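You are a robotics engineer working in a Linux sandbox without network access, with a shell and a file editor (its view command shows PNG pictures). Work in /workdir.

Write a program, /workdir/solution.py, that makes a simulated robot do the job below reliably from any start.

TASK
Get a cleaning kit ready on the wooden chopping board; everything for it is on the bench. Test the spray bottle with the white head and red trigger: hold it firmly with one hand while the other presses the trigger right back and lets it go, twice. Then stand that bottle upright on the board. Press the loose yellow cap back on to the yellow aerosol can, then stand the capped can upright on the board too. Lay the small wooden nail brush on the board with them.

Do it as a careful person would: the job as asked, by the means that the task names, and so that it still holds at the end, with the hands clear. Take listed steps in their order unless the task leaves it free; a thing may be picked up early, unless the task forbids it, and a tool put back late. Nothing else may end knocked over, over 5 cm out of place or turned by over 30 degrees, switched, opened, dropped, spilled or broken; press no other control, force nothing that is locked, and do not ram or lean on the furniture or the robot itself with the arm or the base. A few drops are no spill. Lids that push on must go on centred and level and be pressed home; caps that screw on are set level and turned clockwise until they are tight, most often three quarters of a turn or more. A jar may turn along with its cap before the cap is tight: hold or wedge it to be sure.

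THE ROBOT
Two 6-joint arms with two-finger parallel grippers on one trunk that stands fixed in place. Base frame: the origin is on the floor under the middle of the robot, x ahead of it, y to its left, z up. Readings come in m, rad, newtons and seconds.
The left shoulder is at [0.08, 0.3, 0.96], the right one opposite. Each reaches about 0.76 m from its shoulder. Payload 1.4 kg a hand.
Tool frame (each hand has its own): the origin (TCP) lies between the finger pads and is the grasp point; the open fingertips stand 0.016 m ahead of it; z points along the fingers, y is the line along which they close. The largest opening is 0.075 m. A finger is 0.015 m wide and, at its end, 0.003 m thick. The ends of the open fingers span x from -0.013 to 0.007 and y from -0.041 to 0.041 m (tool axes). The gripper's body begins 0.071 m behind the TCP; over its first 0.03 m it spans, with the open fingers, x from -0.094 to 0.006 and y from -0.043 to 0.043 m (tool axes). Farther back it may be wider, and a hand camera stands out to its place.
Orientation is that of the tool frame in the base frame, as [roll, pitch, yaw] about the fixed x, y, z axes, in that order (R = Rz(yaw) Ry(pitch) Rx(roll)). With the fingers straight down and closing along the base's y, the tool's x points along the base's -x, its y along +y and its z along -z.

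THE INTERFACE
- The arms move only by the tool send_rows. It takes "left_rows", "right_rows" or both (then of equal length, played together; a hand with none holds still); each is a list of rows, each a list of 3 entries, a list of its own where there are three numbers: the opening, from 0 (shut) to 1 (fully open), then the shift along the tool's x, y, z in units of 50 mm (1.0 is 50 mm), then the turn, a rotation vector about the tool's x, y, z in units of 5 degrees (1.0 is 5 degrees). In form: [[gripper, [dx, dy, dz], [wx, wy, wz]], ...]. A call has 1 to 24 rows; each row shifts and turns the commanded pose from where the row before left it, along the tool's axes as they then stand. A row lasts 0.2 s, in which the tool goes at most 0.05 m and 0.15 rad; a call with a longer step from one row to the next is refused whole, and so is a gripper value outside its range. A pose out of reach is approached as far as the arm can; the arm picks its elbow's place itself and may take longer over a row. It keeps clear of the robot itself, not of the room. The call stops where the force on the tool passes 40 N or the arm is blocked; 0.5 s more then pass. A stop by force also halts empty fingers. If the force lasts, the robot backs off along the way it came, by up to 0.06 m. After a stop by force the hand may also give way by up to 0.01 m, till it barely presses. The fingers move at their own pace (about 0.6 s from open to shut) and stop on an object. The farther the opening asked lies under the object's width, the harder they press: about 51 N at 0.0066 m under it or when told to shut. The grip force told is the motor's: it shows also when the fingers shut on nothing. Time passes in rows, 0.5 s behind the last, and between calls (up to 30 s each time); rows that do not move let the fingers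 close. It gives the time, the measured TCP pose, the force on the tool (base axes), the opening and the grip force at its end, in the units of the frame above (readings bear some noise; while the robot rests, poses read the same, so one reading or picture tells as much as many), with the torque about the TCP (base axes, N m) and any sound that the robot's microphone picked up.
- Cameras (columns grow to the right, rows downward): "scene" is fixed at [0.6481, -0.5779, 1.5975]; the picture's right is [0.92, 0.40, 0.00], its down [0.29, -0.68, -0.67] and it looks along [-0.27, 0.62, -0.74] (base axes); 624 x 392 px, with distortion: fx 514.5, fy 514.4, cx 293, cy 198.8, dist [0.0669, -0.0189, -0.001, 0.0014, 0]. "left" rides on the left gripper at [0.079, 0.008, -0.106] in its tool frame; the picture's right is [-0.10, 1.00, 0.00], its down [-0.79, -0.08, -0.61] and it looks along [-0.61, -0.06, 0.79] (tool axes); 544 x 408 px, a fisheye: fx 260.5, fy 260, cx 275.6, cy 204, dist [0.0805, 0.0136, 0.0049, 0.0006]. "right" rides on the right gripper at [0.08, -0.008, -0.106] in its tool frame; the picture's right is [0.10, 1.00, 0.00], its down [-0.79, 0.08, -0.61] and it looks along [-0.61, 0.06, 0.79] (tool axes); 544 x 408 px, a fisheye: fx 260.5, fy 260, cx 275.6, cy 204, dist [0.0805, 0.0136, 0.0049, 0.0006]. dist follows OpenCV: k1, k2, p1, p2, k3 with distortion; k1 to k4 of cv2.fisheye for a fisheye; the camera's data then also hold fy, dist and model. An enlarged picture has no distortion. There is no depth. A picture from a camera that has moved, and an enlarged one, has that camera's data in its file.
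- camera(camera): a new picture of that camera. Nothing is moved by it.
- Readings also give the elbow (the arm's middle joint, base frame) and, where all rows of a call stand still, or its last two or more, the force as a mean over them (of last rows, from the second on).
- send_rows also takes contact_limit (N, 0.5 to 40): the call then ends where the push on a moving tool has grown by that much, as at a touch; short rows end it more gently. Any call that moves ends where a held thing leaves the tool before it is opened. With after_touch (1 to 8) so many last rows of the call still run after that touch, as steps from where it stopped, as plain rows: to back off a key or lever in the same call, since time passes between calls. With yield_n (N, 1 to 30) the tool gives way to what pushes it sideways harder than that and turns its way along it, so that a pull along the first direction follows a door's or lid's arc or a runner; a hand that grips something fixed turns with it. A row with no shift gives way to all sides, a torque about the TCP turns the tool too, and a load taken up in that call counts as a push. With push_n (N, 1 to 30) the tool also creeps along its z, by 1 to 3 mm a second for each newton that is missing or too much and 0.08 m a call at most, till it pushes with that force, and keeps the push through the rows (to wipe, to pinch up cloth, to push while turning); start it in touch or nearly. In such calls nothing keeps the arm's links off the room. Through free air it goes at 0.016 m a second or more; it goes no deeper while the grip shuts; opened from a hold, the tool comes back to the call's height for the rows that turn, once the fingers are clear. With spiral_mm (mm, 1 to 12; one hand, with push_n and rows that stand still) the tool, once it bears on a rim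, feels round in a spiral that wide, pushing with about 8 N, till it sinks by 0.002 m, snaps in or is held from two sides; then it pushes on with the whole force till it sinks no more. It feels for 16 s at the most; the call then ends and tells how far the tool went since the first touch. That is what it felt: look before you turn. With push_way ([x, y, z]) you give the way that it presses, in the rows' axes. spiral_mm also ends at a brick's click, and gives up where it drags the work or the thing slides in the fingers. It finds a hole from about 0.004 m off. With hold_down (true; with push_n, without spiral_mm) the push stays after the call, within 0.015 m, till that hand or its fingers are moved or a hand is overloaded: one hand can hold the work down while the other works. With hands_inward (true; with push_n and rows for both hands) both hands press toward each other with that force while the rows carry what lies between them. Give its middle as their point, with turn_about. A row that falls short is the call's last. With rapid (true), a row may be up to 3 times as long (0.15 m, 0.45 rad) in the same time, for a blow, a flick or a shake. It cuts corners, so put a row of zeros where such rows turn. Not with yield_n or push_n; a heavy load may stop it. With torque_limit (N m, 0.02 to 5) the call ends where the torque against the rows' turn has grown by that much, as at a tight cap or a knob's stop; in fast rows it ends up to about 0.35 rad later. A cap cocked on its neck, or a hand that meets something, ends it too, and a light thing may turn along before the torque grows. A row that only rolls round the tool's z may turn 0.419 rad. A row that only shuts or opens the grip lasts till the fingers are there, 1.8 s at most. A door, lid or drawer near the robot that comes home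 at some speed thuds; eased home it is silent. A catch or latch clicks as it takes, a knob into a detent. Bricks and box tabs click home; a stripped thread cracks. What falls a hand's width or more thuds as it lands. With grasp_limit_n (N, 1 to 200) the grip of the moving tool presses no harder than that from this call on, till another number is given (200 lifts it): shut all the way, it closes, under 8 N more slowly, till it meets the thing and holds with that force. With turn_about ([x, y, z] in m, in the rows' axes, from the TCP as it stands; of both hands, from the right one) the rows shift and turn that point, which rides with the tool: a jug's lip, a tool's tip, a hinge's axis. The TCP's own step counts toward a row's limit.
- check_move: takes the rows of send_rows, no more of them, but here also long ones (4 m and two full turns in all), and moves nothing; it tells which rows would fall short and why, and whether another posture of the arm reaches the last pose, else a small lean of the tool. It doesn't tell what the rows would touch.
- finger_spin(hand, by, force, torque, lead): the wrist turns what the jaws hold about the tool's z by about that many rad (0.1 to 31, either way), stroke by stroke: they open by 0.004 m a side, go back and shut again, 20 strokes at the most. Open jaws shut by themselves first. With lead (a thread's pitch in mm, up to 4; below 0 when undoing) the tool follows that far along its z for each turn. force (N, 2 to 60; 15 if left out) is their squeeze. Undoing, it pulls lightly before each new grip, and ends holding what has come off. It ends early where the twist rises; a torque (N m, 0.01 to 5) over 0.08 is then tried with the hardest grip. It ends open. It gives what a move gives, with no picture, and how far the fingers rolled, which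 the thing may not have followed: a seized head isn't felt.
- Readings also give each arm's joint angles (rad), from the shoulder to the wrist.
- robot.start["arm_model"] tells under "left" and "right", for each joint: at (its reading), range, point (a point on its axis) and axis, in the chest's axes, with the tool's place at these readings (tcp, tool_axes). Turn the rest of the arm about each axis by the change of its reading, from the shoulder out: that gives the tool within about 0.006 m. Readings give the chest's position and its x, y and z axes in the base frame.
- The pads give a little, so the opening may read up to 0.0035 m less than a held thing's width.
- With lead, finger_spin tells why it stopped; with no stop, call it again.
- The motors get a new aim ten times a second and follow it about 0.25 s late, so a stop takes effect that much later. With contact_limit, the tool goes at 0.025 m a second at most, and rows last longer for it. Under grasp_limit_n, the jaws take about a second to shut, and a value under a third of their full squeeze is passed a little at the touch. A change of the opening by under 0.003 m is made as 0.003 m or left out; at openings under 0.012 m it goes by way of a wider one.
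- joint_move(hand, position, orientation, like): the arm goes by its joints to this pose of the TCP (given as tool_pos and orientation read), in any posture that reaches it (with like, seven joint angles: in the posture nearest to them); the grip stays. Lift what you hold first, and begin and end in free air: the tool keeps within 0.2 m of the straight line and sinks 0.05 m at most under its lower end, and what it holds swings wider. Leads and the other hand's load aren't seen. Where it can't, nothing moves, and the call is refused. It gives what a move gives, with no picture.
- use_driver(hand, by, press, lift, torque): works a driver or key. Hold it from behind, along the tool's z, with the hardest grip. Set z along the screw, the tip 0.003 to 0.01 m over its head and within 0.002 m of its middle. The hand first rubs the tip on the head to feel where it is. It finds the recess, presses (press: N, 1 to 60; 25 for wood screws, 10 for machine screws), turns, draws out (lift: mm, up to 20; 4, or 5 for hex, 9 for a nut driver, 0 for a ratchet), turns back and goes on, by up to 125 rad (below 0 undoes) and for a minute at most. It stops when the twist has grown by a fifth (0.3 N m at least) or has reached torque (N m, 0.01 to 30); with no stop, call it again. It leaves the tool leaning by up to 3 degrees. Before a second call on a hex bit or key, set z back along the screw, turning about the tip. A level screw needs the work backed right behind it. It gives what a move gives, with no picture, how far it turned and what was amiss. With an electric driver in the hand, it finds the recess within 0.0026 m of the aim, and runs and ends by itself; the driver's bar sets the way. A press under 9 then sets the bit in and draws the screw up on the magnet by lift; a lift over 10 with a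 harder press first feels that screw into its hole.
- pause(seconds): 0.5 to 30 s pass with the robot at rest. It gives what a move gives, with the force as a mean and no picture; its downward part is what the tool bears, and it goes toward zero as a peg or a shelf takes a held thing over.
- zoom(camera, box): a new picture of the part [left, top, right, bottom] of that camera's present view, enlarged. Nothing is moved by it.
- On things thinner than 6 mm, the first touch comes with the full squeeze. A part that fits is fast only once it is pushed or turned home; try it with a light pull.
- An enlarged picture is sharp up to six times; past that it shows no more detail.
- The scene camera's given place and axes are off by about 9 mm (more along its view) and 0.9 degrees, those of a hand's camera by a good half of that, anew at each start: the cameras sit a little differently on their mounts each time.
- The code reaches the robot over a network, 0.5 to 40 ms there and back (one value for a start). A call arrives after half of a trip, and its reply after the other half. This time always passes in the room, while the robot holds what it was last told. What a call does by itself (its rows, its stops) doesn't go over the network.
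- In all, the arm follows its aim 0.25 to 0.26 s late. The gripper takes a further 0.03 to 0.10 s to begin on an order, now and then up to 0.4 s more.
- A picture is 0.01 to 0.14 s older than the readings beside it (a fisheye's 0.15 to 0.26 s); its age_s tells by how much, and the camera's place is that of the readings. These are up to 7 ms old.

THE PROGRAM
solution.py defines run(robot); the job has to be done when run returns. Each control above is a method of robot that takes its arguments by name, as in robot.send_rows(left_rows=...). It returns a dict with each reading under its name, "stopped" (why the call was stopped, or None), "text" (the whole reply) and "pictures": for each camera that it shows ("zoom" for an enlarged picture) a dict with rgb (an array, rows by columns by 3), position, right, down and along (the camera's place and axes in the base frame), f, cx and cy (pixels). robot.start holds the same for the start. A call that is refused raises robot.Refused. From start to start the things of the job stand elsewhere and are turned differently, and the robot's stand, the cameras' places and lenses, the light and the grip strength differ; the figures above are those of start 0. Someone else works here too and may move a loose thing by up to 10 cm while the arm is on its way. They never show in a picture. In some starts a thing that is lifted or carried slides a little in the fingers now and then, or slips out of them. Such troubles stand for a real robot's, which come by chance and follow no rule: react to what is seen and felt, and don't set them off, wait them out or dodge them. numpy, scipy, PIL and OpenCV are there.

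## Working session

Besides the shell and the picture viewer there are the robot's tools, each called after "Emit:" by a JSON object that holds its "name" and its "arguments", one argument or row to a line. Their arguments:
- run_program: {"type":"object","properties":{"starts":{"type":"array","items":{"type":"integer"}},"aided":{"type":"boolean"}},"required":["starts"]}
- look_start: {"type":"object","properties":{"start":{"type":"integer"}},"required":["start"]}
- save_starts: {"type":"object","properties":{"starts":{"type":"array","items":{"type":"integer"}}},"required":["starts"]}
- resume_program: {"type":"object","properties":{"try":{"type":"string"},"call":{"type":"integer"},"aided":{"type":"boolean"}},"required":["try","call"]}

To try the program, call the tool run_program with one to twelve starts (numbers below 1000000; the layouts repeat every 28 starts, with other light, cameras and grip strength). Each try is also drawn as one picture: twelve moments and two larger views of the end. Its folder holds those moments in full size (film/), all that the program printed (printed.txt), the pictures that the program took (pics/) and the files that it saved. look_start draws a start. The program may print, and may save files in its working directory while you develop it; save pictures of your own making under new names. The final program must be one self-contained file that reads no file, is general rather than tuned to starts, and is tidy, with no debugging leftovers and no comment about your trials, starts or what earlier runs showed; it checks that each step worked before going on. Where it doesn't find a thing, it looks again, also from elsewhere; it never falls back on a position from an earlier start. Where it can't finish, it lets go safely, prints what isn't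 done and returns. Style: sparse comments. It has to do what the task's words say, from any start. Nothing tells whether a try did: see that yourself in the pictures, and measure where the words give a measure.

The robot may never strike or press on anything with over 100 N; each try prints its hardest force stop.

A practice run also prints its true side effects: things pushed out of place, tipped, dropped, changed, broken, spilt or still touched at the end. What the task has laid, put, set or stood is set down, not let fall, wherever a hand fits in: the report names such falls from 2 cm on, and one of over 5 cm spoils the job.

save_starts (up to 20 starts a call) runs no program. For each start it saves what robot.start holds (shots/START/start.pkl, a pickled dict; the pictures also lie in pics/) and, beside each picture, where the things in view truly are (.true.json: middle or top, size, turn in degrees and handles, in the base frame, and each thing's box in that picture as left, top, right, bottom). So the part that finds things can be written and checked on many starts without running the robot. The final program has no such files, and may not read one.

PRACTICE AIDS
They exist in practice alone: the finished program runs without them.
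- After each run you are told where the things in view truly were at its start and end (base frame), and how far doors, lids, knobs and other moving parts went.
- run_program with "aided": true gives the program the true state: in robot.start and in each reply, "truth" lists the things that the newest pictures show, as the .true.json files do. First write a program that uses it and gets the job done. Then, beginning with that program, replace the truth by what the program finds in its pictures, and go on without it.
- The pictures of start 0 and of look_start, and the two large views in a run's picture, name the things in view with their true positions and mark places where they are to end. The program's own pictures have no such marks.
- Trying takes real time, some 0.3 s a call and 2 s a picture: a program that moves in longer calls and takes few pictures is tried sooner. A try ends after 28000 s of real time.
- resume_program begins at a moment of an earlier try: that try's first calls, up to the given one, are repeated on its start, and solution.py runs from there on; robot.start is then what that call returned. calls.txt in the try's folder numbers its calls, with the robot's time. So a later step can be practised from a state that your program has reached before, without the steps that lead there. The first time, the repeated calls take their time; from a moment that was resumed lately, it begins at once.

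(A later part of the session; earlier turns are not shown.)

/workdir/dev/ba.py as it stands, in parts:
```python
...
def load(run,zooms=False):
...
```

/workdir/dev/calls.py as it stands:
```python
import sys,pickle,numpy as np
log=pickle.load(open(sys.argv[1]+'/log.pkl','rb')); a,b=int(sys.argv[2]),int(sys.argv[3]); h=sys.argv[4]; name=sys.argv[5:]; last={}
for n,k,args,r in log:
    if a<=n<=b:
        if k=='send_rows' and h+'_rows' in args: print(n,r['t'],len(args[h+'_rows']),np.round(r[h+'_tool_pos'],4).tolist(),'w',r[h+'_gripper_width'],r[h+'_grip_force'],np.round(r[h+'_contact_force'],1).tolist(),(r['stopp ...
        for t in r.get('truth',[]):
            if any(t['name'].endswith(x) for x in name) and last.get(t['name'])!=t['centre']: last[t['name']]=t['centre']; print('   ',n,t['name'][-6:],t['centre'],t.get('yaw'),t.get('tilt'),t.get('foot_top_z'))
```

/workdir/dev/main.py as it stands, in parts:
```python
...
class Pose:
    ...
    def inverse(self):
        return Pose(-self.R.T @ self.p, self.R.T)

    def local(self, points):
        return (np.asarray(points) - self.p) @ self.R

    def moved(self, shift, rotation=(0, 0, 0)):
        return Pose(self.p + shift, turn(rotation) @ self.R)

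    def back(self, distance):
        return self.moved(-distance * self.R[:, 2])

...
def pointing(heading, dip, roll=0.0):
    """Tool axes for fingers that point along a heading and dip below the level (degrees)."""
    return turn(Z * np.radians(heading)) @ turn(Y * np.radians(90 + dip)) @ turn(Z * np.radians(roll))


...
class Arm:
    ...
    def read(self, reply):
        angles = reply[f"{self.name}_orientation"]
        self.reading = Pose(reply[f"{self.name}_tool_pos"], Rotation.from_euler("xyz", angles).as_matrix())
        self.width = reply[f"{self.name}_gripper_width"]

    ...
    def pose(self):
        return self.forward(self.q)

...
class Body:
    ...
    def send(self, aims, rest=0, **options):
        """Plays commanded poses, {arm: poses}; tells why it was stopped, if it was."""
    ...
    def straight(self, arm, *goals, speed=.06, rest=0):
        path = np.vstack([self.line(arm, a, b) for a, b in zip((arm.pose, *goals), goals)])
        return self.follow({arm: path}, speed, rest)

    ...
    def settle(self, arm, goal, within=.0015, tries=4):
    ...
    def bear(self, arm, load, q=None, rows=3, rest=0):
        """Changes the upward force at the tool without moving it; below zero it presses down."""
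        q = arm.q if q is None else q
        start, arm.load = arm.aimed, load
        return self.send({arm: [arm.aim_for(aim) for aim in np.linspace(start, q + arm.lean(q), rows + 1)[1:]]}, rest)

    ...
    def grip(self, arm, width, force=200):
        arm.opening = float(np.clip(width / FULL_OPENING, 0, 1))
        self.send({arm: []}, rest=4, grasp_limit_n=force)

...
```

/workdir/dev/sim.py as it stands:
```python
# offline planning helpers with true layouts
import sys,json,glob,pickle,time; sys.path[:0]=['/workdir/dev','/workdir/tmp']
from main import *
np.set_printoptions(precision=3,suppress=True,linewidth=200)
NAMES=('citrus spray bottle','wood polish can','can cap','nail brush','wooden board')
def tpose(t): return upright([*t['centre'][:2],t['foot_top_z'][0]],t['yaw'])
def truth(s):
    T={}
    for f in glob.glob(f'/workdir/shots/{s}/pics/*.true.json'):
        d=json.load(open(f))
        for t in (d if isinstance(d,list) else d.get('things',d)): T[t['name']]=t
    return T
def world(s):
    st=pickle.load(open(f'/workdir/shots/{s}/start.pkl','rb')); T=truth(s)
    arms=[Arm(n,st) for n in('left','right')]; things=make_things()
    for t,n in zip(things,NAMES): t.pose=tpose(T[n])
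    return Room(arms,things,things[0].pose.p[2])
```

View /workdir/runs/012_start35/film.png

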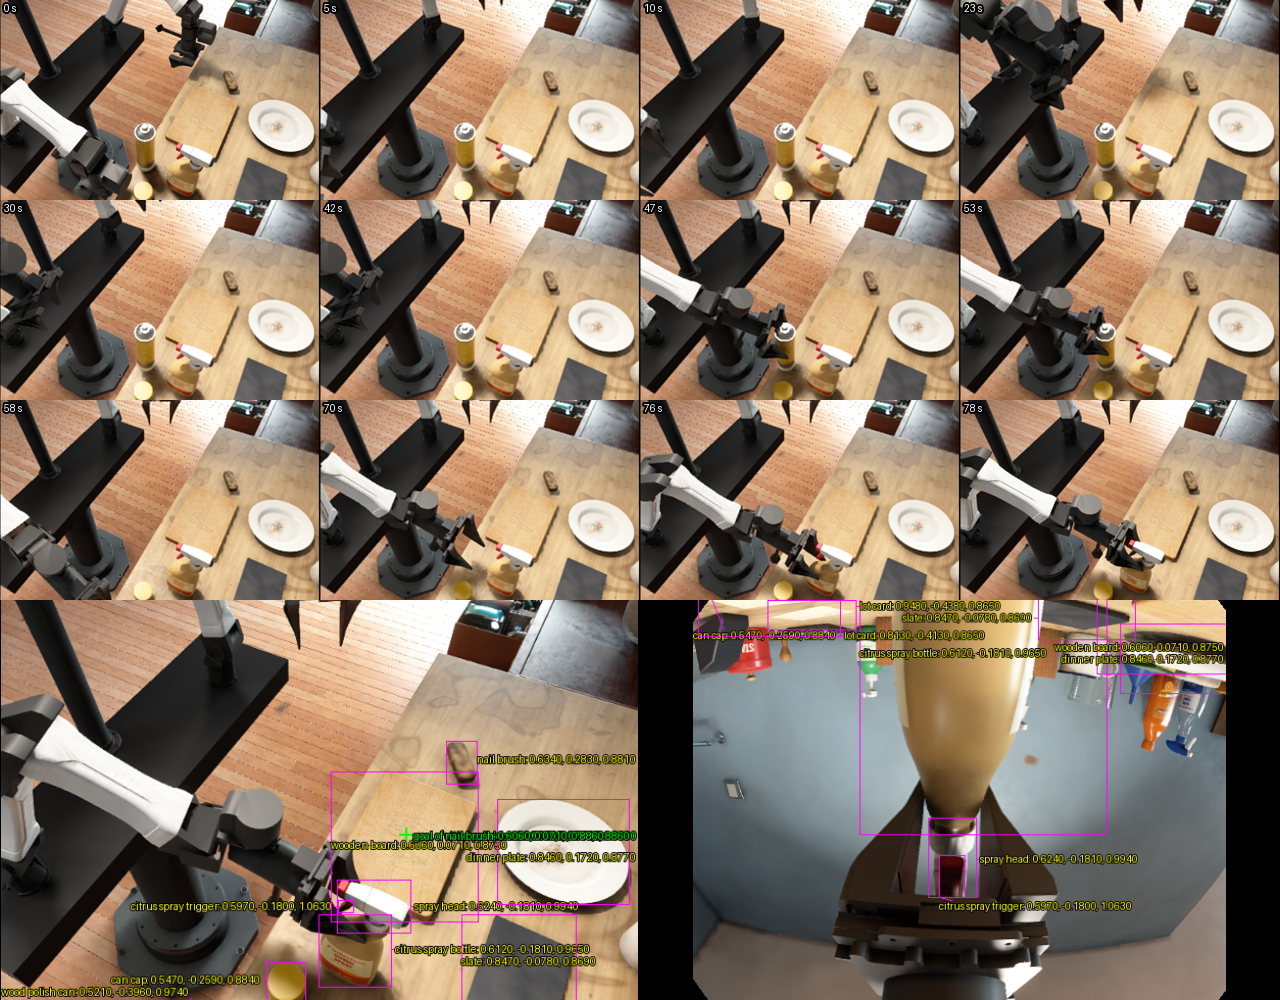

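```bash
cd /workdir && cp solution.py dev/sol_stub.py && cat > solution.py <<'E'
import sys,pickle,glob,json; sys.path.insert(0,'/workdir/dev')
import main,harness,stub
from main import *
from sim import tpose
@harness.wrap
def run(robot):
    x,z,dip,force=json.load(open('/workdir/tmp/par.json'))
    T=robot.truth; N='citrus spray bottle'
    for d in (29,30,35):
        J=pickle.load(open(f'/workdir/runs/012_start{d}/data.pkl','rb'))
        if np.linalg.norm(J.eyes.b0.p-tpose(T[N]).p)<.005: break
    B=J.body; B.robot=robot; R=B.right; b=J.bottle
    for a in B.arms: a.read(robot.start); a.command=a.reading; a.opening=1.; a.held=None; a.load=0
    def show(t): print(t,T[N]['centre'],T[N]['yaw'],T[N]['tilt'],'tcp',R.pose.p,R.width)
    for i in range(3):
        b.pose=tpose(T[N]).moved([.001,0,.001]); g=b.pose@Pose([x,0,z],pointing(0,dip))
        B.straight(R,g.back(.05),g); B.settle(R,g); B.grip(R,0,force); R.held,R.grasp=b,R.pose.inverse()@b.pose; show('grip')
        try:
            B.bear(R,2); B.straight(R,g.moved(.05*Z),rest=1); show('up'); B.straight(R,g); B.bear(R,0); R.held=None
        except Unfinished as e: show('slip'); B.send({R:[]},5); show('later')
        if T[N]['tilt']>30: break
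        B.grip(R,.075); B.straight(R,R.pose.back(.07)); show('open')
E
echo '[-0.012,0.106,11,22]' > tmp/par.json; for d in 29 35; do python dev/calls.py runs/012_start$d 58 68 right; done
```

```text
62 68.7 10 [0.5007, -0.1424, 0.9752] w 0.075 0.0 [-3.5, -2.6, 1.6] 
66 71.0 8 [0.5744, -0.1396, 0.964] w 0.075 0.0 [-6.9, -3.0, 0.7] 
67 71.8 1 [0.576, -0.1388, 0.9624] w 0.075 0.0 [-4.2, -1.6, 0.6] 
58 61.6 3 [0.5248, -0.3969, 0.9989] w 0.055 57.5 [0.7, 0.4, -0.2] 
59 62.7 3 [0.525, -0.3966, 0.9992] w 0.055 56.8 [0.7, -1.0, -0.2] 
60 64.3 4 [0.525, -0.3967, 0.9991] w 0.075 0.0 [-0.3, -0.2, -0.2] 
61 66.4 8 [0.4575, -0.3824, 1.0338] w 0.075 0.1 [3.4, -1.2, 1.6] 
66 70.5 10 [0.5422, -0.1789, 0.987] w 0.075 0.0 [-3.7, -2.2, 1.1] 
```

Emit:
{"name": "resume_program", "arguments": {
  "try": "012_start30",
  "call": 64,
  "aided": true
}}

```text
start 30: the program ran to its end; ended at 118 s after 29 calls; force stops 0; side effects: none; picture: runs/013_start30/film.png
truly, at the start (base frame, m): citrus spray bottle middle [0.554, -0.168, 0.957], turned -7.0 degrees; citrus spray trigger middle [0.538, -0.167, 1.055], turned to -0.0 degrees (shut 0.0, open 19.0); board top [0.548, 0.091, 0.879], turned 173.0 degrees; wood polish can middle [0.429, -0.093, 0.967], turned 165.0 degrees; nail brush middle [0.622, 0.236, 0.874], turned -26.0 degrees; can cap middle [0.459, -0.238, 0.877], turned -97.0 degrees; wooden board middle [0.548, 0.091, 0.868], turned 173.0 degrees; wood polish button middle [0.429, -0.093, 1.085], slid to -0.0 (shut 0.0, open 0.003); spray head middle [0.565, -0.17, 0.987], turned -7.0 degrees; bench middle drawer middle [0.593, -0.148, 0.733], slid to 0.0 (shut 0.0, open 0.32); bench left drawer middle [0.645, 0.299, 0.733], slid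 to 0.0 (shut 0.0, open 0.32); wooden spoon middle [0.492, -0.564, 0.865], turned -97.0 degrees; lot card middle [0.705, -0.422, 0.858], turned -108.0 degrees; bench right drawer middle [0.542, -0.595, 0.733], slid to 0.0 (shut 0.0, open 0.32); slate middle [0.778, -0.093, 0.862], turned -97.0 degrees; dinner plate middle [0.806, 0.155, 0.87], turned -97.0 degrees
truly, at the end (base frame, m): citrus spray bottle middle [0.529, -0.165, 0.957], turned -13.0 degrees; citrus spray trigger middle [0.513, -0.161, 1.055], turned to -0.0 degrees (shut 0.0, open 19.0); board top [0.548, 0.091, 0.879], turned 173.0 degrees; wood polish can middle [0.416, -0.382, 0.967], turned 123.0 degrees; nail brush middle [0.622, 0.236, 0.874], turned -26.0 degrees; can cap middle [0.459, -0.238, 0.877], turned -97.0 degrees; spray head middle [0.54, -0.167, 0.987], turned -13.0 degrees; wood polish button middle [0.416, -0.382, 1.085], slid to -0.0 (shut 0.0, open 0.003); bench middle drawer middle [0.593, -0.148, 0.733], slid to 0.0 (shut 0.0, open 0.32); wooden board middle [0.548, 0.091, 0.868], turned 173.0 degrees; slate middle [0.778, -0.093, 0.862], turned -97.0 degrees; lot card middle [0.705, -0.422, 0.858], turned -108.0 degrees; wooden spoon middle [0.492, -0.564, 0.865], turned -97.0 degrees
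truly, parts that move: citrus spray trigger turns from 0 (shut) to 19 (open) degrees: -0 at the start, -0 to -0 on the way, -0 at the end; wood polish button slides from 0 (shut) to 3 (open) mm: -0 at the start, -0 to -0 on the way, -0 at the end; bench middle drawer slides from 0 (shut) to 320 (open) mm: 0 at the start, 0 to 0 on the way, 0 at the end; bench left drawer slides from 0 (shut) to 320 (open) mm: 0 at the start, 0 to 0 on the way, 0 at the end; bench right drawer slides from 0 (shut) to 320 (open) mm: 0 at the start, 0 to 0 on the way, 0 at the end; spray starch button slides from 0 (shut) to 3 (open) mm: -0 at the start, -0 to -0 on the way, -0 at the end
0.053
up [0.526, -0.164, 0.982] -13.0 5 tcp [ 0.517 -0.163  0.994] 0.053
open [0.529, -0.165, 0.957] -13.0 0 tcp [ 0.437 -0.155  0.956] 0.075
real 72
```

```bash
cd /workdir && cat $(ls -d runs/* | tail -1)/out.txt | cut -c1-140
```

```text
grip [0.554, -0.167, 0.957] -7.0 0 tcp [ 0.543 -0.167  0.963] 0.053
   !! 7 ['stopped in row 6 (right hand): the held thing left the tool; the commanded pose is now the measured one']
slip [0.542, -0.16, 0.957] -11.0 0 tcp [ 0.55  -0.163  1.031] 0.0357
later [0.542, -0.16, 0.957] -11.0 0 tcp [ 0.55  -0.162  1.031] 0.0357
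open [0.541, -0.161, 0.957] -11.0 0 tcp [ 0.475 -0.155  1.024] 0.0747
grip [0.541, -0.161, 0.957] -11.0 0 tcp [ 0.532 -0.16   0.966] 0.053
up [0.532, -0.161, 0.985] -11.0 5 tcp [ 0.524 -0.159  0.996] 0.053
open [0.535, -0.162, 0.957] -11.0 0 tcp [ 0.442 -0.153  0.955] 0.075
grip [0.535, -0.16, 0.957] -13.0 0 tcp [ 0.526 -0.159  0.967] 0.053
up [0.526, -0.164, 0.982] -13.0 5 tcp [ 0.517 -0.163  0.994] 0.053
open [0.529, -0.165, 0.957] -13.0 0 tcp [ 0.437 -0.155  0.956] 0.075
real 72
```

Emit:
{"name": "resume_program", "arguments": {
  "try": "012_start29",
  "call": 62,
  "aided": true
}}

```text
start 29: the program ran to its end; ended at 115 s after 31 calls; force stops 0; side effects: none; picture: runs/014_start29/film.png
truly, at the start (base frame, m): citrus spray bottle middle [0.587, -0.136, 0.96], turned 3.0 degrees; citrus spray trigger middle [0.571, -0.136, 1.058], turned to -0.0 degrees (shut 0.0, open 19.0); board top [0.539, 0.155, 0.882], turned 90.0 degrees; wood polish can middle [0.524, -0.065, 0.97], turned -177.0 degrees; nail brush middle [0.504, 0.383, 0.877], turned 163.0 degrees; can cap middle [0.505, -0.219, 0.88], turned -87.0 degrees; wooden board middle [0.539, 0.155, 0.871], turned 90.0 degrees; bench left drawer middle [0.603, 0.34, 0.735], slid to 0.0 (shut 0.0, open 0.32); wooden spoon middle [0.589, -0.536, 0.868], turned -87.0 degrees; spray head middle [0.599, -0.135, 0.99], turned 3.0 degrees; bench middle drawer middle [0.623, -0.109, 0.735], slid to 0.0 (shut 0.0, open 0.32); wood polish button middle [0.524, -0.065, 1.088], slid to -0.0 (shut 0.0, open 0.003); lot card middle [0.776, -0.363, 0.86], turned -98.0 degrees; bench right drawer middle [0.643, -0.559, 0.735], slid to 0.0 (shut 0.0, open 0.32); dinner plate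 middle [0.785, 0.223, 0.872], turned -87.0 degrees
truly, at the end (base frame, m): citrus spray bottle middle [0.572, -0.146, 0.96], turned 4.0 degrees; citrus spray trigger middle [0.556, -0.147, 1.058], turned to -0.0 degrees (shut 0.0, open 19.0); board top [0.539, 0.155, 0.882], turned 90.0 degrees; wood polish can middle [0.487, -0.358, 0.97], turned 164.0 degrees; nail brush middle [0.504, 0.383, 0.877], turned 163.0 degrees; can cap middle [0.505, -0.219, 0.88], turned -87.0 degrees; spray head middle [0.584, -0.145, 0.99], turned 4.0 degrees; wood polish button middle [0.487, -0.358, 1.088], slid to -0.0 (shut 0.0, open 0.003); bench middle drawer middle [0.623, -0.109, 0.735], slid to 0.0 (shut 0.0, open 0.32); wooden board middle [0.539, 0.155, 0.871], turned 90.0 degrees; slate middle [0.796, -0.026, 0.864], turned -87.0 degrees; lot card middle [0.776, -0.363, 0.86], turned -98.0 degrees; wooden spoon middle [0.589, -0.536, 0.868], turned -87.0 degrees; bench left drawer middle [0.603, 0.34, 0.735], slid to 0.0 (shut 0.0, open 0.32)
truly, parts that move: citrus spray trigger turns from 0 (shut) to 19 (open) degrees: -0 at the start, -0 to -0 on the way, -0 at the end; bench left drawer slides from 0 (shut) to 320 (open) mm: 0 at the start, 0 to 0 on the way, 0 at the end; bench middle drawer slides from 0 (shut) to 320 (open) mm: 0 at the start, 0 to 0 on the way, 0 at the end; wood polish button slides from 0 (shut) to 3 (open) mm: -0 at the start, -0 to -0 on the way, -0 at the end; bench right drawer slides from 0 (shut) to 320 (open) mm: 0 at the start, 0 to 0 on the way, 0 at the end
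8] 0.0527
up [0.57, -0.146, 0.981] 4.0 4 tcp [ 0.56  -0.145  0.991] 0.0527
open [0.572, -0.146, 0.96] 4.0 0 tcp [ 0.48  -0.154  0.956] 0.0746
real 70
```

Emit:
{"name": "resume_program", "arguments": {
  "try": "012_start35",
  "call": 66,
  "aided": true
}}

```text
start 35: the program ran to its end; ended at 120 s after 34 calls; force stops 0; side effects: none; picture: runs/015_start35/film.png
truly, at the start (base frame, m): citrus spray bottle middle [0.633, -0.179, 0.964], turned 0.0 degrees; citrus spray trigger middle [0.617, -0.179, 1.062], turned to -0.0 degrees (shut 0.0, open 19.0); board top [0.606, 0.071, 0.886], turned -90.0 degrees; wood polish can middle [0.506, -0.168, 0.974], turned 150.0 degrees; nail brush middle [0.634, 0.283, 0.881], turned -55.0 degrees; can cap middle [0.547, -0.259, 0.884], turned -90.0 degrees; wood polish button middle [0.506, -0.168, 1.092], slid to -0.0 (shut 0.0, open 0.003); bench left drawer middle [0.669, 0.296, 0.739], slid to 0.0 (shut 0.0, open 0.32); wooden board middle [0.606, 0.071, 0.875], turned -90.0 degrees; bench middle drawer middle [0.67, -0.154, 0.739], slid to 0.0 (shut 0.0, open 0.32); spray head middle [0.645, -0.179, 0.994], turned 0.0 degrees; wooden spoon middle [0.618, -0.579, 0.872], turned -90.0 degrees; lot card middle [0.813, -0.413, 0.865], turned -101.0 degrees; bench right drawer middle [0.672, -0.604, 0.739], slid to 0.0 (shut 0.0, open 0.32)
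truly, at the end (base frame, m): citrus spray bottle middle [0.595, -0.186, 0.964], turned 7.0 degrees; citrus spray trigger middle [0.579, -0.188, 1.062], turned to -0.0 degrees (shut 0.0, open 19.0); board top [0.606, 0.071, 0.886], turned -90.0 degrees; wood polish can middle [0.521, -0.396, 0.974], turned 122.0 degrees; nail brush middle [0.634, 0.283, 0.881], turned -55.0 degrees; can cap middle [0.547, -0.259, 0.884], turned -90.0 degrees; spray head middle [0.607, -0.185, 0.994], turned 7.0 degrees; wood polish button middle [0.521, -0.396, 1.092], slid to -0.0 (shut 0.0, open 0.003); bench middle drawer middle [0.67, -0.154, 0.739], slid to 0.0 (shut 0.0, open 0.32); wooden board middle [0.606, 0.071, 0.875], turned -90.0 degrees; slate middle [0.847, -0.078, 0.869], turned -90.0 degrees; lot card middle [0.813, -0.413, 0.865], turned -101.0 degrees
truly, parts that move: citrus spray trigger turns from 0 (shut) to 19 (open) degrees: -0 at the start, -0 to -0 on the way, -0 at the end; wood polish button slides from 0 (shut) to 3 (open) mm: -0 at the start, -0 to -0 on the way, -0 at the end; bench left drawer slides from 0 (shut) to 320 (open) mm: 0 at the start, 0 to 0 on the way, 0 at the end; bench middle drawer slides from 0 (shut) to 320 (open) mm: 0 at the start, 0 to 0 on the way, 0 at the end; bench right drawer slides from 0 (shut) to 320 (open) mm: 0 at the start, 0 to 0 on the way, 0 at the end
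 0.0525
up [0.593, -0.186, 0.988] 7.0 4 tcp [ 0.583 -0.184  0.997] 0.0527
open [0.595, -0.186, 0.964] 7.0 0 tcp [ 0.504 -0.197  0.961] 0.0745
real 84
```

```bash
cd /workdir && for d in $(ls -d runs/* | tail -2); do head -7 $d/out.txt | cut -c1-100; done; python - <<'E'
import sys; sys.path.insert(0,'/workdir/dev')
from sim import *
import glob,stub
# slides of held things, call by call
for d in sorted(glob.glob('/workdir/runs/012_*')):
    J=pickle.load(open(d+'/data.pkl','rb')); log=pickle.load(open(d+'/log.pkl','rb')); last={}; o=d[-2:]
    for n,k,args,r in log:
        if k!='send_rows': continue
        for a in J.body.arms:
            a.read(r); a.play=np.zeros(6)
            for t in r.get('truth',[]):
                if t['name'] in NAMES[:4]:
                    p=a.pose.local(t['centre']); key=(a.name,t['name'])
                    if np.linalg.norm(p)<.07 and .02<a.width<.06:
                        if key in last and np.linalg.norm(p-last[key])>.0028: o+=f" | {n} {t['name'][-5:]} {(a.pose.R@(p-last[key])*1e3).round()} h {(t['foot_top_z'][0]-J.room.bench)*1e3:.0f}"
                        last[key]=p
                    else: last.pop(key,None)
    print(o)
E
```

```text
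grip [0.588, -0.137, 0.96] 4.0 0 tcp [ 0.576 -0.136  0.966] 0.0527
   !! 6 ['stopped in row 4 (right hand): the held thing left the tool; the commanded pose is now the
slip [0.584, -0.136, 0.96] 4.0 1 tcp [ 0.585 -0.134  1.028] 0.0348
later [0.584, -0.136, 0.96] 4.0 1 tcp [ 0.584 -0.133  1.028] 0.034
open [0.583, -0.137, 0.96] 4.0 0 tcp [ 0.51  -0.137  1.016] 0.0746
grip [0.583, -0.137, 0.96] 4.0 0 tcp [ 0.575 -0.138  0.971] 0.0524
up [0.574, -0.14, 0.979] 4.0 4 tcp [ 0.567 -0.139  0.992] 0.0522
grip [0.633, -0.181, 0.964] 2.0 0 tcp [ 0.622 -0.179  0.969] 0.0527
   !! 7 ['stopped in row 4 (right hand): the held thing left the tool; the commanded pose is now the
slip [0.631, -0.181, 0.964] 2.0 0 tcp [ 0.631 -0.176  1.024] 0.0359
later [0.631, -0.181, 0.964] 2.0 0 tcp [ 0.631 -0.176  1.024] 0.0357
open [0.631, -0.181, 0.964] 2.0 0 tcp [ 0.557 -0.178  1.012] 0.0748
grip [0.63, -0.185, 0.964] 5.0 0 tcp [ 0.621 -0.182  0.971] 0.0531
up [0.623, -0.186, 0.983] 4.0 14 tcp [ 0.615 -0.182  0.994] 0.0529
28 | 49 h can [-1. -3. -6.] h 17 | 77 ottle [-2.  2. -0.] h 47 | 100 ottle [ 0. -3. -1.] h 44 | 191 h can [-2.  2. -9.] h 43
29
30
31 | 81 ottle [0. 3. 0.] h 50 | 131 n cap [ 1. -2. -1.] h 29 | 136 n cap [-2.  2.  1.] h 250 | 200 h can [-11.  -8. -35.] h 16 | 201 h can [-7. -2.  1.] h 11 | 201 n cap [ 5.  2. -2.] h 208 | 205 h can [-6. -3.  1.] h -2 | 205 n cap [ 3. -0. -1.] h 194 | 206 h can [-1.  4.  1.] h -2 | 206 n cap [-1.  2.  1.] h 194
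33 | 49 h can [ 3. -3.  1.] h 28 | 102 ottle [-1. -2. -2.] h 45 | 200 h can [-4. -0. -2.] h 48 | 201 h can [-1.  1. -4.] h 42 | 206 h can [ 2. -0.  3.] h 21
34 | 77 ottle [-5.  4. -2.] h 51 | 100 ottle [ 1. -3. -2.] h 36 | 147 n cap [1. 3. 1.] h 202 | 190 h can [-0.  3. -3.] h 45 | 231 brush [-1. -3.  0.] h 24
35 | 76 ottle [-26.  -0. -48.] h -1
36 | 76 ottle [-5.  4. -2.] h 52 | 101 ottle [ 0. -5. -2.] h 40 | 190 h can [-3.  4. -3.] h 44
37 | 76 ottle [-2.  3.  1.] h 49 | 98 ottle [-1. -6. -0.] h 50
38
40 | 76 ottle [-4.  1. -1.] h 46 | 190 h can [-4.  1. -4.] h 52 | 196 h can [0. 1. 3.] h 21
42 | 80 ottle [-5.  6. -2.] h 49 | 102 ottle [-1. -4. -1.] h 37 | 193 h can [-5.  2. -3.] h 82 | 235 brush [1. 3. 1.] h 21
```

```bash
cd /workdir && ls && ls src dev runs | head -100 && wc -l src/*.py dev/*.py && cat src/a_core.py
```

```text
dev
pics
runs
shots
solution.py
src
start0
tmp
dev:
__pycache__
ba.py
build.sh
calls.py
ed.py
exp.py
fake.py
harness.py
lib.py
main.py
sim.py
sol_stub.py
stub.py
viz.py
zs.py

runs:
002_start1
004_start10
005_start10
006_start3
006_start4
007_start4
008_start4
009_start4
010_start4
011_start4
012_start28
012_start29
012_start30
012_start31
012_start33
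012_start34
012_start35
012_start36
012_start37
012_start38
012_start40
012_start42
013_start30
014_start29
015_start35

src:
a_core.py
b_things.py
c_motion.py
d_room.py
f_job.py
   441 src/a_core.py
    78 src/b_things.py
   132 src/c_motion.py
    80 src/d_room.py
   318 src/f_job.py
    95 dev/ba.py
     7 dev/calls.py
     8 dev/ed.py
    28 dev/exp.py
    38 dev/fake.py
    31 dev/harness.py
   108 dev/lib.py
  1049 dev/main.py
    17 dev/sim.py
    10 dev/sol_stub.py
    30 dev/stub.py
    20 dev/viz.py
     5 dev/zs.py
  2495 total
"""Gets the cleaning kit ready: tests the spray bottle, caps the can, and puts both and the brush on the board."""
from itertools import product

import cv2
import numpy as np
from scipy.linalg import block_diag
from scipy.sparse import coo_matrix
from scipy.sparse.csgraph import connected_components, dijkstra
from scipy.spatial.distance import cdist
from scipy.spatial.transform import Rotation

X, Y, Z = np.eye(3)


# ---------------------------------------------------------------- geometry

def unit(v):
    return v / (np.linalg.norm(v, axis=-1, keepdims=True) + 1e-12)


def turn(vector):
    return Rotation.from_rotvec(vector).as_matrix()


def turn_vector(matrix):
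    return Rotation.from_matrix(matrix).as_rotvec()


def cross_matrix(v):
    return np.cross(np.eye(3), v[..., None, :])


def bearing(v):
    return np.degrees(np.arctan2(v[1], v[0]))


def wrap(degrees, period=360):
    return (degrees + period / 2) % period - period / 2


class Pose:
    def __init__(self, p=(0, 0, 0), R=np.eye(3)):
        self.p, self.R = np.array(p, float), np.array(R, float)

    def __matmul__(self, other):
        return Pose(self(other.p), self.R @ other.R)

    def __call__(self, points):
        return np.asarray(points) @ self.R.T + self.p

    def inverse(self):
        return Pose(-self.R.T @ self.p, self.R.T)

    def local(self, points):
        return (np.asarray(points) - self.p) @ self.R

    def moved(self, shift, rotation=(0, 0, 0)):
        return Pose(self.p + shift, turn(rotation) @ self.R)

    def back(self, distance):
        return self.moved(-distance * self.R[:, 2])

    def toward(self, other, part):
        return self.moved(part * (other.p - self.p), part * turn_vector(other.R @ self.R.T))

    def gap(self, other):
        return np.linalg.norm(other.p - self.p), np.linalg.norm(turn_vector(other.R @ self.R.T))

    @property
    def yaw(self):
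        return bearing(self.R[:, 0])

    @property
    def tilt(self):
        return np.degrees(np.arccos(np.clip(self.R[2, 2], -1, 1)))


def upright(p, yaw=0.0):
    return Pose(p, turn(Z * np.radians(yaw)))


def pointing(heading, dip, roll=0.0):
    """Tool axes for fingers that point along a heading and dip below the level (degrees)."""
    return turn(Z * np.radians(heading)) @ turn(Y * np.radians(90 + dip)) @ turn(Z * np.radians(roll))


# ---------------------------------------------------------------- arms

LINKS = np.array([[.02, 0, 0], [0, 0, .264], [-.06, 0, .245], [0, 0, .074], [0, 0, 0], [.0445, 0, .166]])
AXES = np.array([Z, Y, Y, Y, -X, Z])
LOWEST = np.array([-2.5, -1.53, .45, -1.53, -1.53, -2.05])
HIGHEST = np.array([2.5, 2.05, 3.0, 1.53, 1.53, 2.05])
STIFFNESS = np.array([80, 80, 80, 10, 10, 10.])
FRICTION = np.array([.004, .010, .011, .008, .006, .006])  # how far a moving joint trails its aim
FULL_OPENING = .075
FINGERTIP = np.array([.005, 0, .016])


def balls(*rows):
    """Rows of balls from a first to a last one (x, y, z and radius in mm), with their number."""
    return np.vstack([np.linspace(first, last, count) for first, last, count in rows]) / 1000


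LINK_BALLS = [(1, balls(((0, 0, 50, 42), (0, 0, 264, 48), 5))),
              (2, balls(((-50, 0, 30, 42), (-60, 0, 245, 36), 6))),
              (3, balls(((-35, 0, 35, 34), (-60, 0, 74, 40), 2))),
              (6, balls(((-44, 0, -168, 34), (-44, 0, -110, 33), 3))),
              (6, balls(*[((x, -36, -82, 13), (x, 36, -82, 13), 4) for x in (-6, -45, -84)])),
              (6, balls(((0, 0, -122, 9), (64, 0, -124, 11), 5)))]
FINGER_BALLS = balls(((4, 2, 13, 3), (-3, 14, -62, 12), 7), ((-3, 2, 13, 3), (-50, 8, -44, 8), 6),
                     ((-30, 14, -60, 12), (-88, 14, -64, 12), 4))


def chain(base, q):
    """Places and axes of the links, for any array of postures."""
    q = np.asarray(q)
    p, R, places, frames = base.p + np.zeros(q.shape[:-1] + (3,)), base.R, [], []
    for j, (K, link) in enumerate(zip(cross_matrix(AXES), LINKS)):
        angle = q[..., j, None, None]
        R = R @ (np.eye(3) + np.sin(angle) * K + (1 - np.cos(angle)) * (K @ K))
        places.append(p)
        frames.append(R)
        p = p + R @ link
    return places + [p], frames + [R]


def tool_pose(base, q):
    places, frames = chain(base, q)
    return Pose(places[-1], frames[-1])


def posture(base, tool):
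    """Joint angles for a tool pose; out of reach, the elbow comes out straight."""
    tool = base.inverse() @ tool
    wrist = tool(-LINKS[5])
    swing = np.arctan2(wrist[1], wrist[0])
    c, s = np.cos(swing), np.sin(swing)
    x, _, z = tool.R.T @ [[c, -s, 0], [s, c, 0], [0, 0, 1]]
    dip = np.arctan2(-z[2], z[0])
    x0 = np.array([-np.sin(dip), 0, -np.cos(dip)])
    out = np.hypot(*wrist[:2]) - LINKS[0, 0] - LINKS[3, 2] * np.cos(dip)
    up = wrist[2] + LINKS[3, 2] * np.sin(dip)
    upper, fore = np.linalg.norm(LINKS[1:3], axis=1)
    bend = np.arccos(np.clip((out ** 2 + up ** 2 - upper ** 2 - fore ** 2) / (2 * upper * fore), -1, 1))
    shoulder = np.arctan2(out, up) - np.arctan2(fore * np.sin(bend), upper + fore * np.cos(bend))
    elbow = bend - np.arctan2(LINKS[2, 0], LINKS[2, 2])
    return np.array([swing, shoulder, elbow, dip + np.pi / 2 - shoulder - elbow,
                     np.arcsin(np.clip(z[1], -1, 1)), np.arctan2(np.cross(x0, x) @ z, x0 @ x)])


def jacobian(base, q, point):
    places, frames = chain(base, q)
    axes = np.array([R @ axis for R, axis in zip(frames, AXES)])
    return np.c_[np.cross(axes, point - np.array(places[:6])), axes].T


class Arm:
    """One arm: its errors as far as they are known, its last readings, and what it holds."""

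    # joint zeros, the camera's mount (shift, turn), the whole arm about its first tool position (shift, turn)
    ERROR_SPREAD = [.005] * 3 + [.045] * 3 + [.004, .004, .008] + [.006] * 3 + [.003] * 3 + [.006] * 3

    def __init__(self, name, start):
        self.name, self.side = name, 1 if name == "left" else -1
        shoulder = np.array(start["arm_model"][name]["point"][0]) * [1, 1, 0]
        self.given_base = Pose(shoulder + np.round(start["chest position"], 2))
        self.read(start)
        self.command, self.opening, self.stopped = self.reading, 1.0, False
        self.anchor = self.reading.p
        self.anchor_by_joint = jacobian(self.given_base, posture(self.given_base, self.reading), self.anchor)[:3]
        self.play = np.zeros(6)
        self.set_errors(np.zeros(len(self.ERROR_SPREAD)))
        self.given_mount, self.pictures = Pose(), 0
        self.note_mount(View(start["pictures"][name]).given)
        self.held, self.grasp, self.load = None, None, 0.0

    def set_errors(self, errors):
        self.offsets, (mount_shift, mount_turn, shift, tilt) = errors[:6], errors[6:].reshape(4, 3)
        self.mount_error = Pose(mount_shift, turn(mount_turn))
        anchor = self.anchor + shift - self.anchor_by_joint @ self.offsets
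        self.base = Pose(anchor, turn(tilt)) @ Pose(-self.anchor) @ self.given_base

    def read(self, reply):
        angles = reply[f"{self.name}_orientation"]
        self.reading = Pose(reply[f"{self.name}_tool_pos"], Rotation.from_euler("xyz", angles).as_matrix())
        self.width = reply[f"{self.name}_gripper_width"]

    def check_hold(self):
        thing = self.held
        if thing:
            thing.pose = self.pose @ self.grasp
            if self.width < thing.width - .012:
                self.held, self.load = None, 0.0
                raise Unfinished(f"the {thing.name} slipped out of the fingers")

    def note_mount(self, camera):
        self.pictures += 1
        self.given_mount = self.given_mount.toward(self.reading.inverse() @ camera, 1 / self.pictures)

    def forward(self, q):
        return tool_pose(self.base, q)

    def posture(self, pose):
        return posture(self.base, pose)

    def slack(self, q):
        """How far the nearest joint stays from its end; below zero the posture is out of reach."""
        return np.minimum(q - self.offsets - LOWEST, HIGHEST + self.offsets - q).min(axis=-1)

    def aim_for(self, q):
        return tool_pose(self.given_base, np.clip(q - self.offsets - self.play, LOWEST, HIGHEST))

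    @property
    def aimed(self):
        return posture(self.given_base, self.command) + self.offsets + self.play

    @property
    def q(self):
        return posture(self.given_base, self.reading) + self.offsets + self.play

    @property
    def pose(self):
        return self.forward(self.q)

    @property
    def mount(self):
        return self.given_mount @ self.mount_error

    def solids(self, q, width):
        """The arm and what it holds, as groups of balls: their centres and their radii."""
        places, frames = chain(self.base, q)
        groups = LINK_BALLS + [(6, (FINGER_BALLS + [0, width / 2, 0, 0]) * [1, side, 1, 1]) for side in (1, -1)]
        groups.append((6, np.array([[*self.mount(-.014 * Z), .022]])))
        if self.held:
            groups.append((6, np.pad(self.grasp(self.held.shell), ((0, 0), (0, 1)))))
        return [(places[link][..., None, :] + group[:, :3] @ frames[link].mT, group[:, 3]) for link, group in groups]

    def balls(self, q, width=None):
        centres, radii = zip(*self.solids(q, self.width if width is None else width))
        return np.concatenate(centres, axis=-2), np.concatenate(radii)

    def give(self, q):
        """How far the soft joints must be aimed past q for each newton of load."""
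        point = self.grasp(self.held.middle) if self.held else FINGERTIP
        return jacobian(self.base, q, self.forward(q)(point))[2] / STIFFNESS

    def lean(self, q):
        return self.load * self.give(q)

    @property
    def lead(self):
        return self.aimed - self.q - self.lean(self.q)


# ---------------------------------------------------------------- cameras

class View:
    """A picture, with the lens and the best known pose of its camera."""

    def __init__(self, picture, arm=None):
        self.rgb, self.arm = np.ascontiguousarray(picture["rgb"]), arm
        axes = np.array([picture["right"], picture["down"], picture["along"]]).T
        self.given = self.pose = Pose(picture["position"], Rotation.from_matrix(axes).as_matrix())
        self.f = np.array([picture["f"], picture.get("fy", picture["f"])])
        self.centre = np.array([picture["cx"], picture["cy"]])
        self.fisheye = picture.get("model") == "fisheye"
        self.dist = np.array(picture.get("dist", np.zeros(5)), float)
        self.size = np.array(self.rgb.shape[1::-1])
        self.play = np.zeros(6)

    def update(self):
        """Places a hand's camera by the arm's errors; gives how its pose changes with them."""
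        arm = self.arm
        q = posture(arm.given_base, self.given @ arm.given_mount.inverse()) + arm.offsets + self.play
        self.pose = arm.forward(q) @ arm.mount
        by_play = jacobian(arm.base, q, self.pose.p)
        by_error = np.c_[by_play, block_diag(self.pose.R, self.pose.R), np.eye(6)]
        by_error[:3, :6] -= arm.anchor_by_joint
        by_error[:3, -3:] = cross_matrix(arm.anchor - self.pose.p)
        return by_play, by_error

    def project(self, points):
        x, y, z = np.moveaxis(self.pose.local(points), -1, 0)
        k = self.dist
        if self.fisheye:
            r = np.hypot(x, y) + 1e-12
            angle = np.minimum(np.arctan2(r, z), 1.7)
            scale = angle * np.polyval([*k[::-1], 1], angle ** 2) / r
            u, v = x * scale, y * scale
        else:
            x, y = x / np.maximum(z, .005), y / np.maximum(z, .005)
            r2 = np.minimum(x * x + y * y, 1)
            scale = 1 + r2 * (k[0] + r2 * (k[1] + r2 * k[4]))
            u = x * scale + 2 * k[2] * x * y + k[3] * (r2 + 2 * x * x)
            v = y * scale + 2 * k[3] * x * y + k[2] * (r2 + 2 * y * y)
        return np.stack([u, v], axis=-1) * self.f + self.centre

    def rays(self, pixels):
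        """Lines of sight in the camera's own axes."""
        undistort = cv2.fisheye.undistortPoints if self.fisheye else cv2.undistortPoints
        flat = undistort(((pixels - self.centre) / self.f)[:, None], np.eye(3), self.dist)[:, 0]
        return unit(np.c_[flat, np.ones(len(flat))])

    def find_features(self):
        grey = cv2.cvtColor(self.rgb, cv2.COLOR_RGB2GRAY)
        gripper = cv2.morphologyEx(np.uint8(self.rgb.max(axis=2) < 70), cv2.MORPH_OPEN, np.ones((5, 5)))
        gripper[:int(.4 * len(gripper))] = 0
        keys, marks = cv2.SIFT_create(1300, contrastThreshold=.012).detectAndCompute(
            grey, 1 - cv2.dilate(gripper, np.ones((13, 13))))
        if len(keys) < 2:
            keys, marks = [cv2.KeyPoint(*self.centre, 1)] * 2, np.ones((2, 128), np.float32)
        self.pixels = np.array([key.pt for key in keys]) - .25
        self.marks = np.sqrt(marks / marks.sum(axis=1, keepdims=True))
        self.sights = self.rays(self.pixels)


def best_pairs(likeness):
    j = likeness.argmax(axis=1)
    i = np.arange(len(j))
    second, first = np.partition(likeness, -2, axis=1)[:, -2:].T
    keep = (likeness.argmax(axis=0)[j] == i) & (1 - first < .64 * (1 - second)) & (first > .85)
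    return i[keep], j[keep]


def match(a, b):
    likeness = a.marks @ b.marks.T
    planes = unit(np.cross(a.sights @ a.pose.R.T, b.pose.p - a.pose.p))
    likeness[np.abs(np.float32(planes) @ np.float32(b.pose.R @ b.sights.T)) > .25] = 0
    i, j = best_pairs(likeness)
    keep = np.linalg.norm(a.pixels[i] - b.pixels[j], axis=1) > 2
    i, j = i[keep], j[keep]
    if len(i) >= 15:
        _, keep = cv2.findEssentialMat(a.sights[i, :2] / a.sights[i, 2:], b.sights[j, :2] / b.sights[j, 2:],
                                       np.eye(3), cv2.USAC_ACCURATE, .999, .005)
        if keep is not None and keep.sum() >= 15:
            return i[keep[:, 0] > 0], j[keep[:, 0] > 0]
    return i[:0], j[:0]


def sight_errors(points, places, axes, sights, f):
    """Misses in pixels, and how they change with the points and with the cameras' poses."""
    across = unit(np.cross(sights, Y))
    basis = f * np.stack([across, np.cross(sights, across)], axis=1) @ np.swapaxes(axes, -1, -2)
    depth = np.linalg.norm(points - places, axis=1)
    way = unit(points - places)
    miss = basis @ way[..., None]
    by_point = (basis - miss * way[:, None]) / depth[:, None, None]
    return miss, by_point, np.concatenate([-by_point, basis @ cross_matrix(way)], axis=2), depth


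def sum_by(index, values, shape):
    total = np.zeros(shape + values.shape[1:])
    np.add.at(total, index, values)
    return total


class Landmarks:
    """Points of the room seen by both hands. Adjusting them calibrates the joints and the cameras' mounts."""

    PLAY_SPREAD = np.full(6, .003)

    def __init__(self, views, arms):
        for view in views:
            view.find_features()
        first = np.cumsum([0] + [len(view.pixels) for view in views])
        links = np.hstack([np.array(match(views[a], views[b])) + first[[a, b], None]
                           for a in range(len(views)) for b in range(a)])
        labels = connected_components(coo_matrix((np.ones(links.shape[1]), links), (first[-1],) * 2), False)[1]
        used = np.bincount(labels)[labels] > 1
        if used.sum() < 300:
            raise Unfinished("too few landmarks to calibrate the arms by")
        seer = np.repeat(np.arange(len(views)), np.diff(first))[used]
        point = np.unique(labels[used], return_inverse=True)[1]
        points, miss, spread = self.adjust(views, arms, seer, point, np.vstack([v.sights for v in views])[used])
        sure = (np.bincount(point, miss < 1) >= 3) & (spread < .03)
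        kept = sure[point] & (miss < 1)
        self.points, self.marks = points[point[kept]], np.vstack([v.marks for v in views])[used][kept]
        self.cloud = points[sure & (spread < .005)]

    def adjust(self, views, arms, seer, point, sights):
        n, m, k = point.max() + 1, len(views), len(Arm.ERROR_SPREAD)
        spread = np.r_[Arm.ERROR_SPREAD * 2, np.tile(self.PLAY_SPREAD, m)]
        errors, points = np.zeros(len(spread)), None
        for step in range(28):
            by_error = np.zeros((m, 6, len(errors)))
            for i, view in enumerate(views):
                of_arm, own = k * arms.index(view.arm) + np.arange(k), 2 * k + 6 * i + np.arange(6)
                view.arm.set_errors(errors[of_arm])
                view.play = errors[own]
                by_error[i][:, own], by_error[i][:, of_arm] = view.update()
            by_error = by_error.reshape(6 * m, -1)
            places, axes = np.array([v.pose.p for v in views])[seer], np.array([v.pose.R for v in views])[seer]
            if points is None:
                way = axes @ sights[..., None]
                off_line = np.eye(3) - .997 * way @ way.mT
                points = np.linalg.solve(sum_by(point, off_line, (n,)),
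                                         sum_by(point, off_line @ (places[..., None] + .7 * way), (n,)))[..., 0]
            miss, by_point, by_pose, depth = sight_errors(points[point], places, axes, sights, views[0].f[0])
            scale = max(.7, 25 * .75 ** step)
            weight = 3 / (scale ** 2 + miss.mT @ miss)
            damping = 2 * np.eye(3) / depth[:, None, None] ** 2
            point_cov = np.linalg.inv(sum_by(point, weight * by_point.mT @ by_point + damping, (n,)))
            point_slope = sum_by(point, weight * by_point.mT @ miss, (n,))
            coupling = sum_by((point, seer), weight * by_pose.mT @ by_point, (n, m)).reshape(n, 6 * m, 3)
            gain = coupling @ point_cov
            curve = block_diag(*sum_by(seer, weight * by_pose.mT @ by_pose, (m,)))
            curve -= np.tensordot(gain, coupling, ([0, 2], [0, 2]))
            slope = sum_by(seer, weight * by_pose.mT @ miss, (m,)).ravel() - (gain @ point_slope).sum(axis=0)[:, 0]
            change = -np.linalg.solve(by_error.T @ curve @ by_error + np.diag(spread ** -2),
                                      by_error.T @ slope + errors / spread ** 2)
            shift = -(point_cov @ (point_slope + coupling.mT @ (by_error @ change)[:, None]))[..., 0]
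            errors = errors + change
            points += shift / np.maximum(1, np.linalg.norm(shift, axis=1, keepdims=True) / .2)
        return points, np.linalg.norm(miss[..., 0], axis=1), np.sqrt(np.trace(point_cov, axis1=1, axis2=2))

    def locate(self, view):
        """Corrects a new view for the joints' play."""
        view.update()
        view.find_features()
        expected = unit(view.pose.local(self.points))
        ahead = np.flatnonzero(expected[:, 2] > .4)
        if len(ahead) < 20:
            return
        likeness = view.marks @ self.marks[ahead].T
        likeness[np.float32(view.sights) @ np.float32(expected[ahead].T) < np.cos(.03)] = 0
        i = np.flatnonzero(likeness.max(axis=1) > .9)
        points = self.points[ahead[likeness[i].argmax(axis=1)]]
        if len(i) < 15:
            return
        for scale in (4, 2, 1, 1, .8, .8):
            by_play, _ = view.update()
            miss, _, by_pose, _ = sight_errors(points, view.pose.p, view.pose.R, view.sights[i], view.f[0])
            J, weight = by_pose @ by_play, 1 / (scale ** 2 + miss.mT @ miss)
            view.play = view.play - np.linalg.solve(
                (weight * J.mT @ J).sum(axis=0) + np.diag(self.PLAY_SPREAD ** -2),
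                (weight * J.mT @ miss).sum(axis=0)[:, 0] + view.play / self.PLAY_SPREAD ** 2)
        view.update()


class Unfinished(Exception):
    """A step can't be done."""
```

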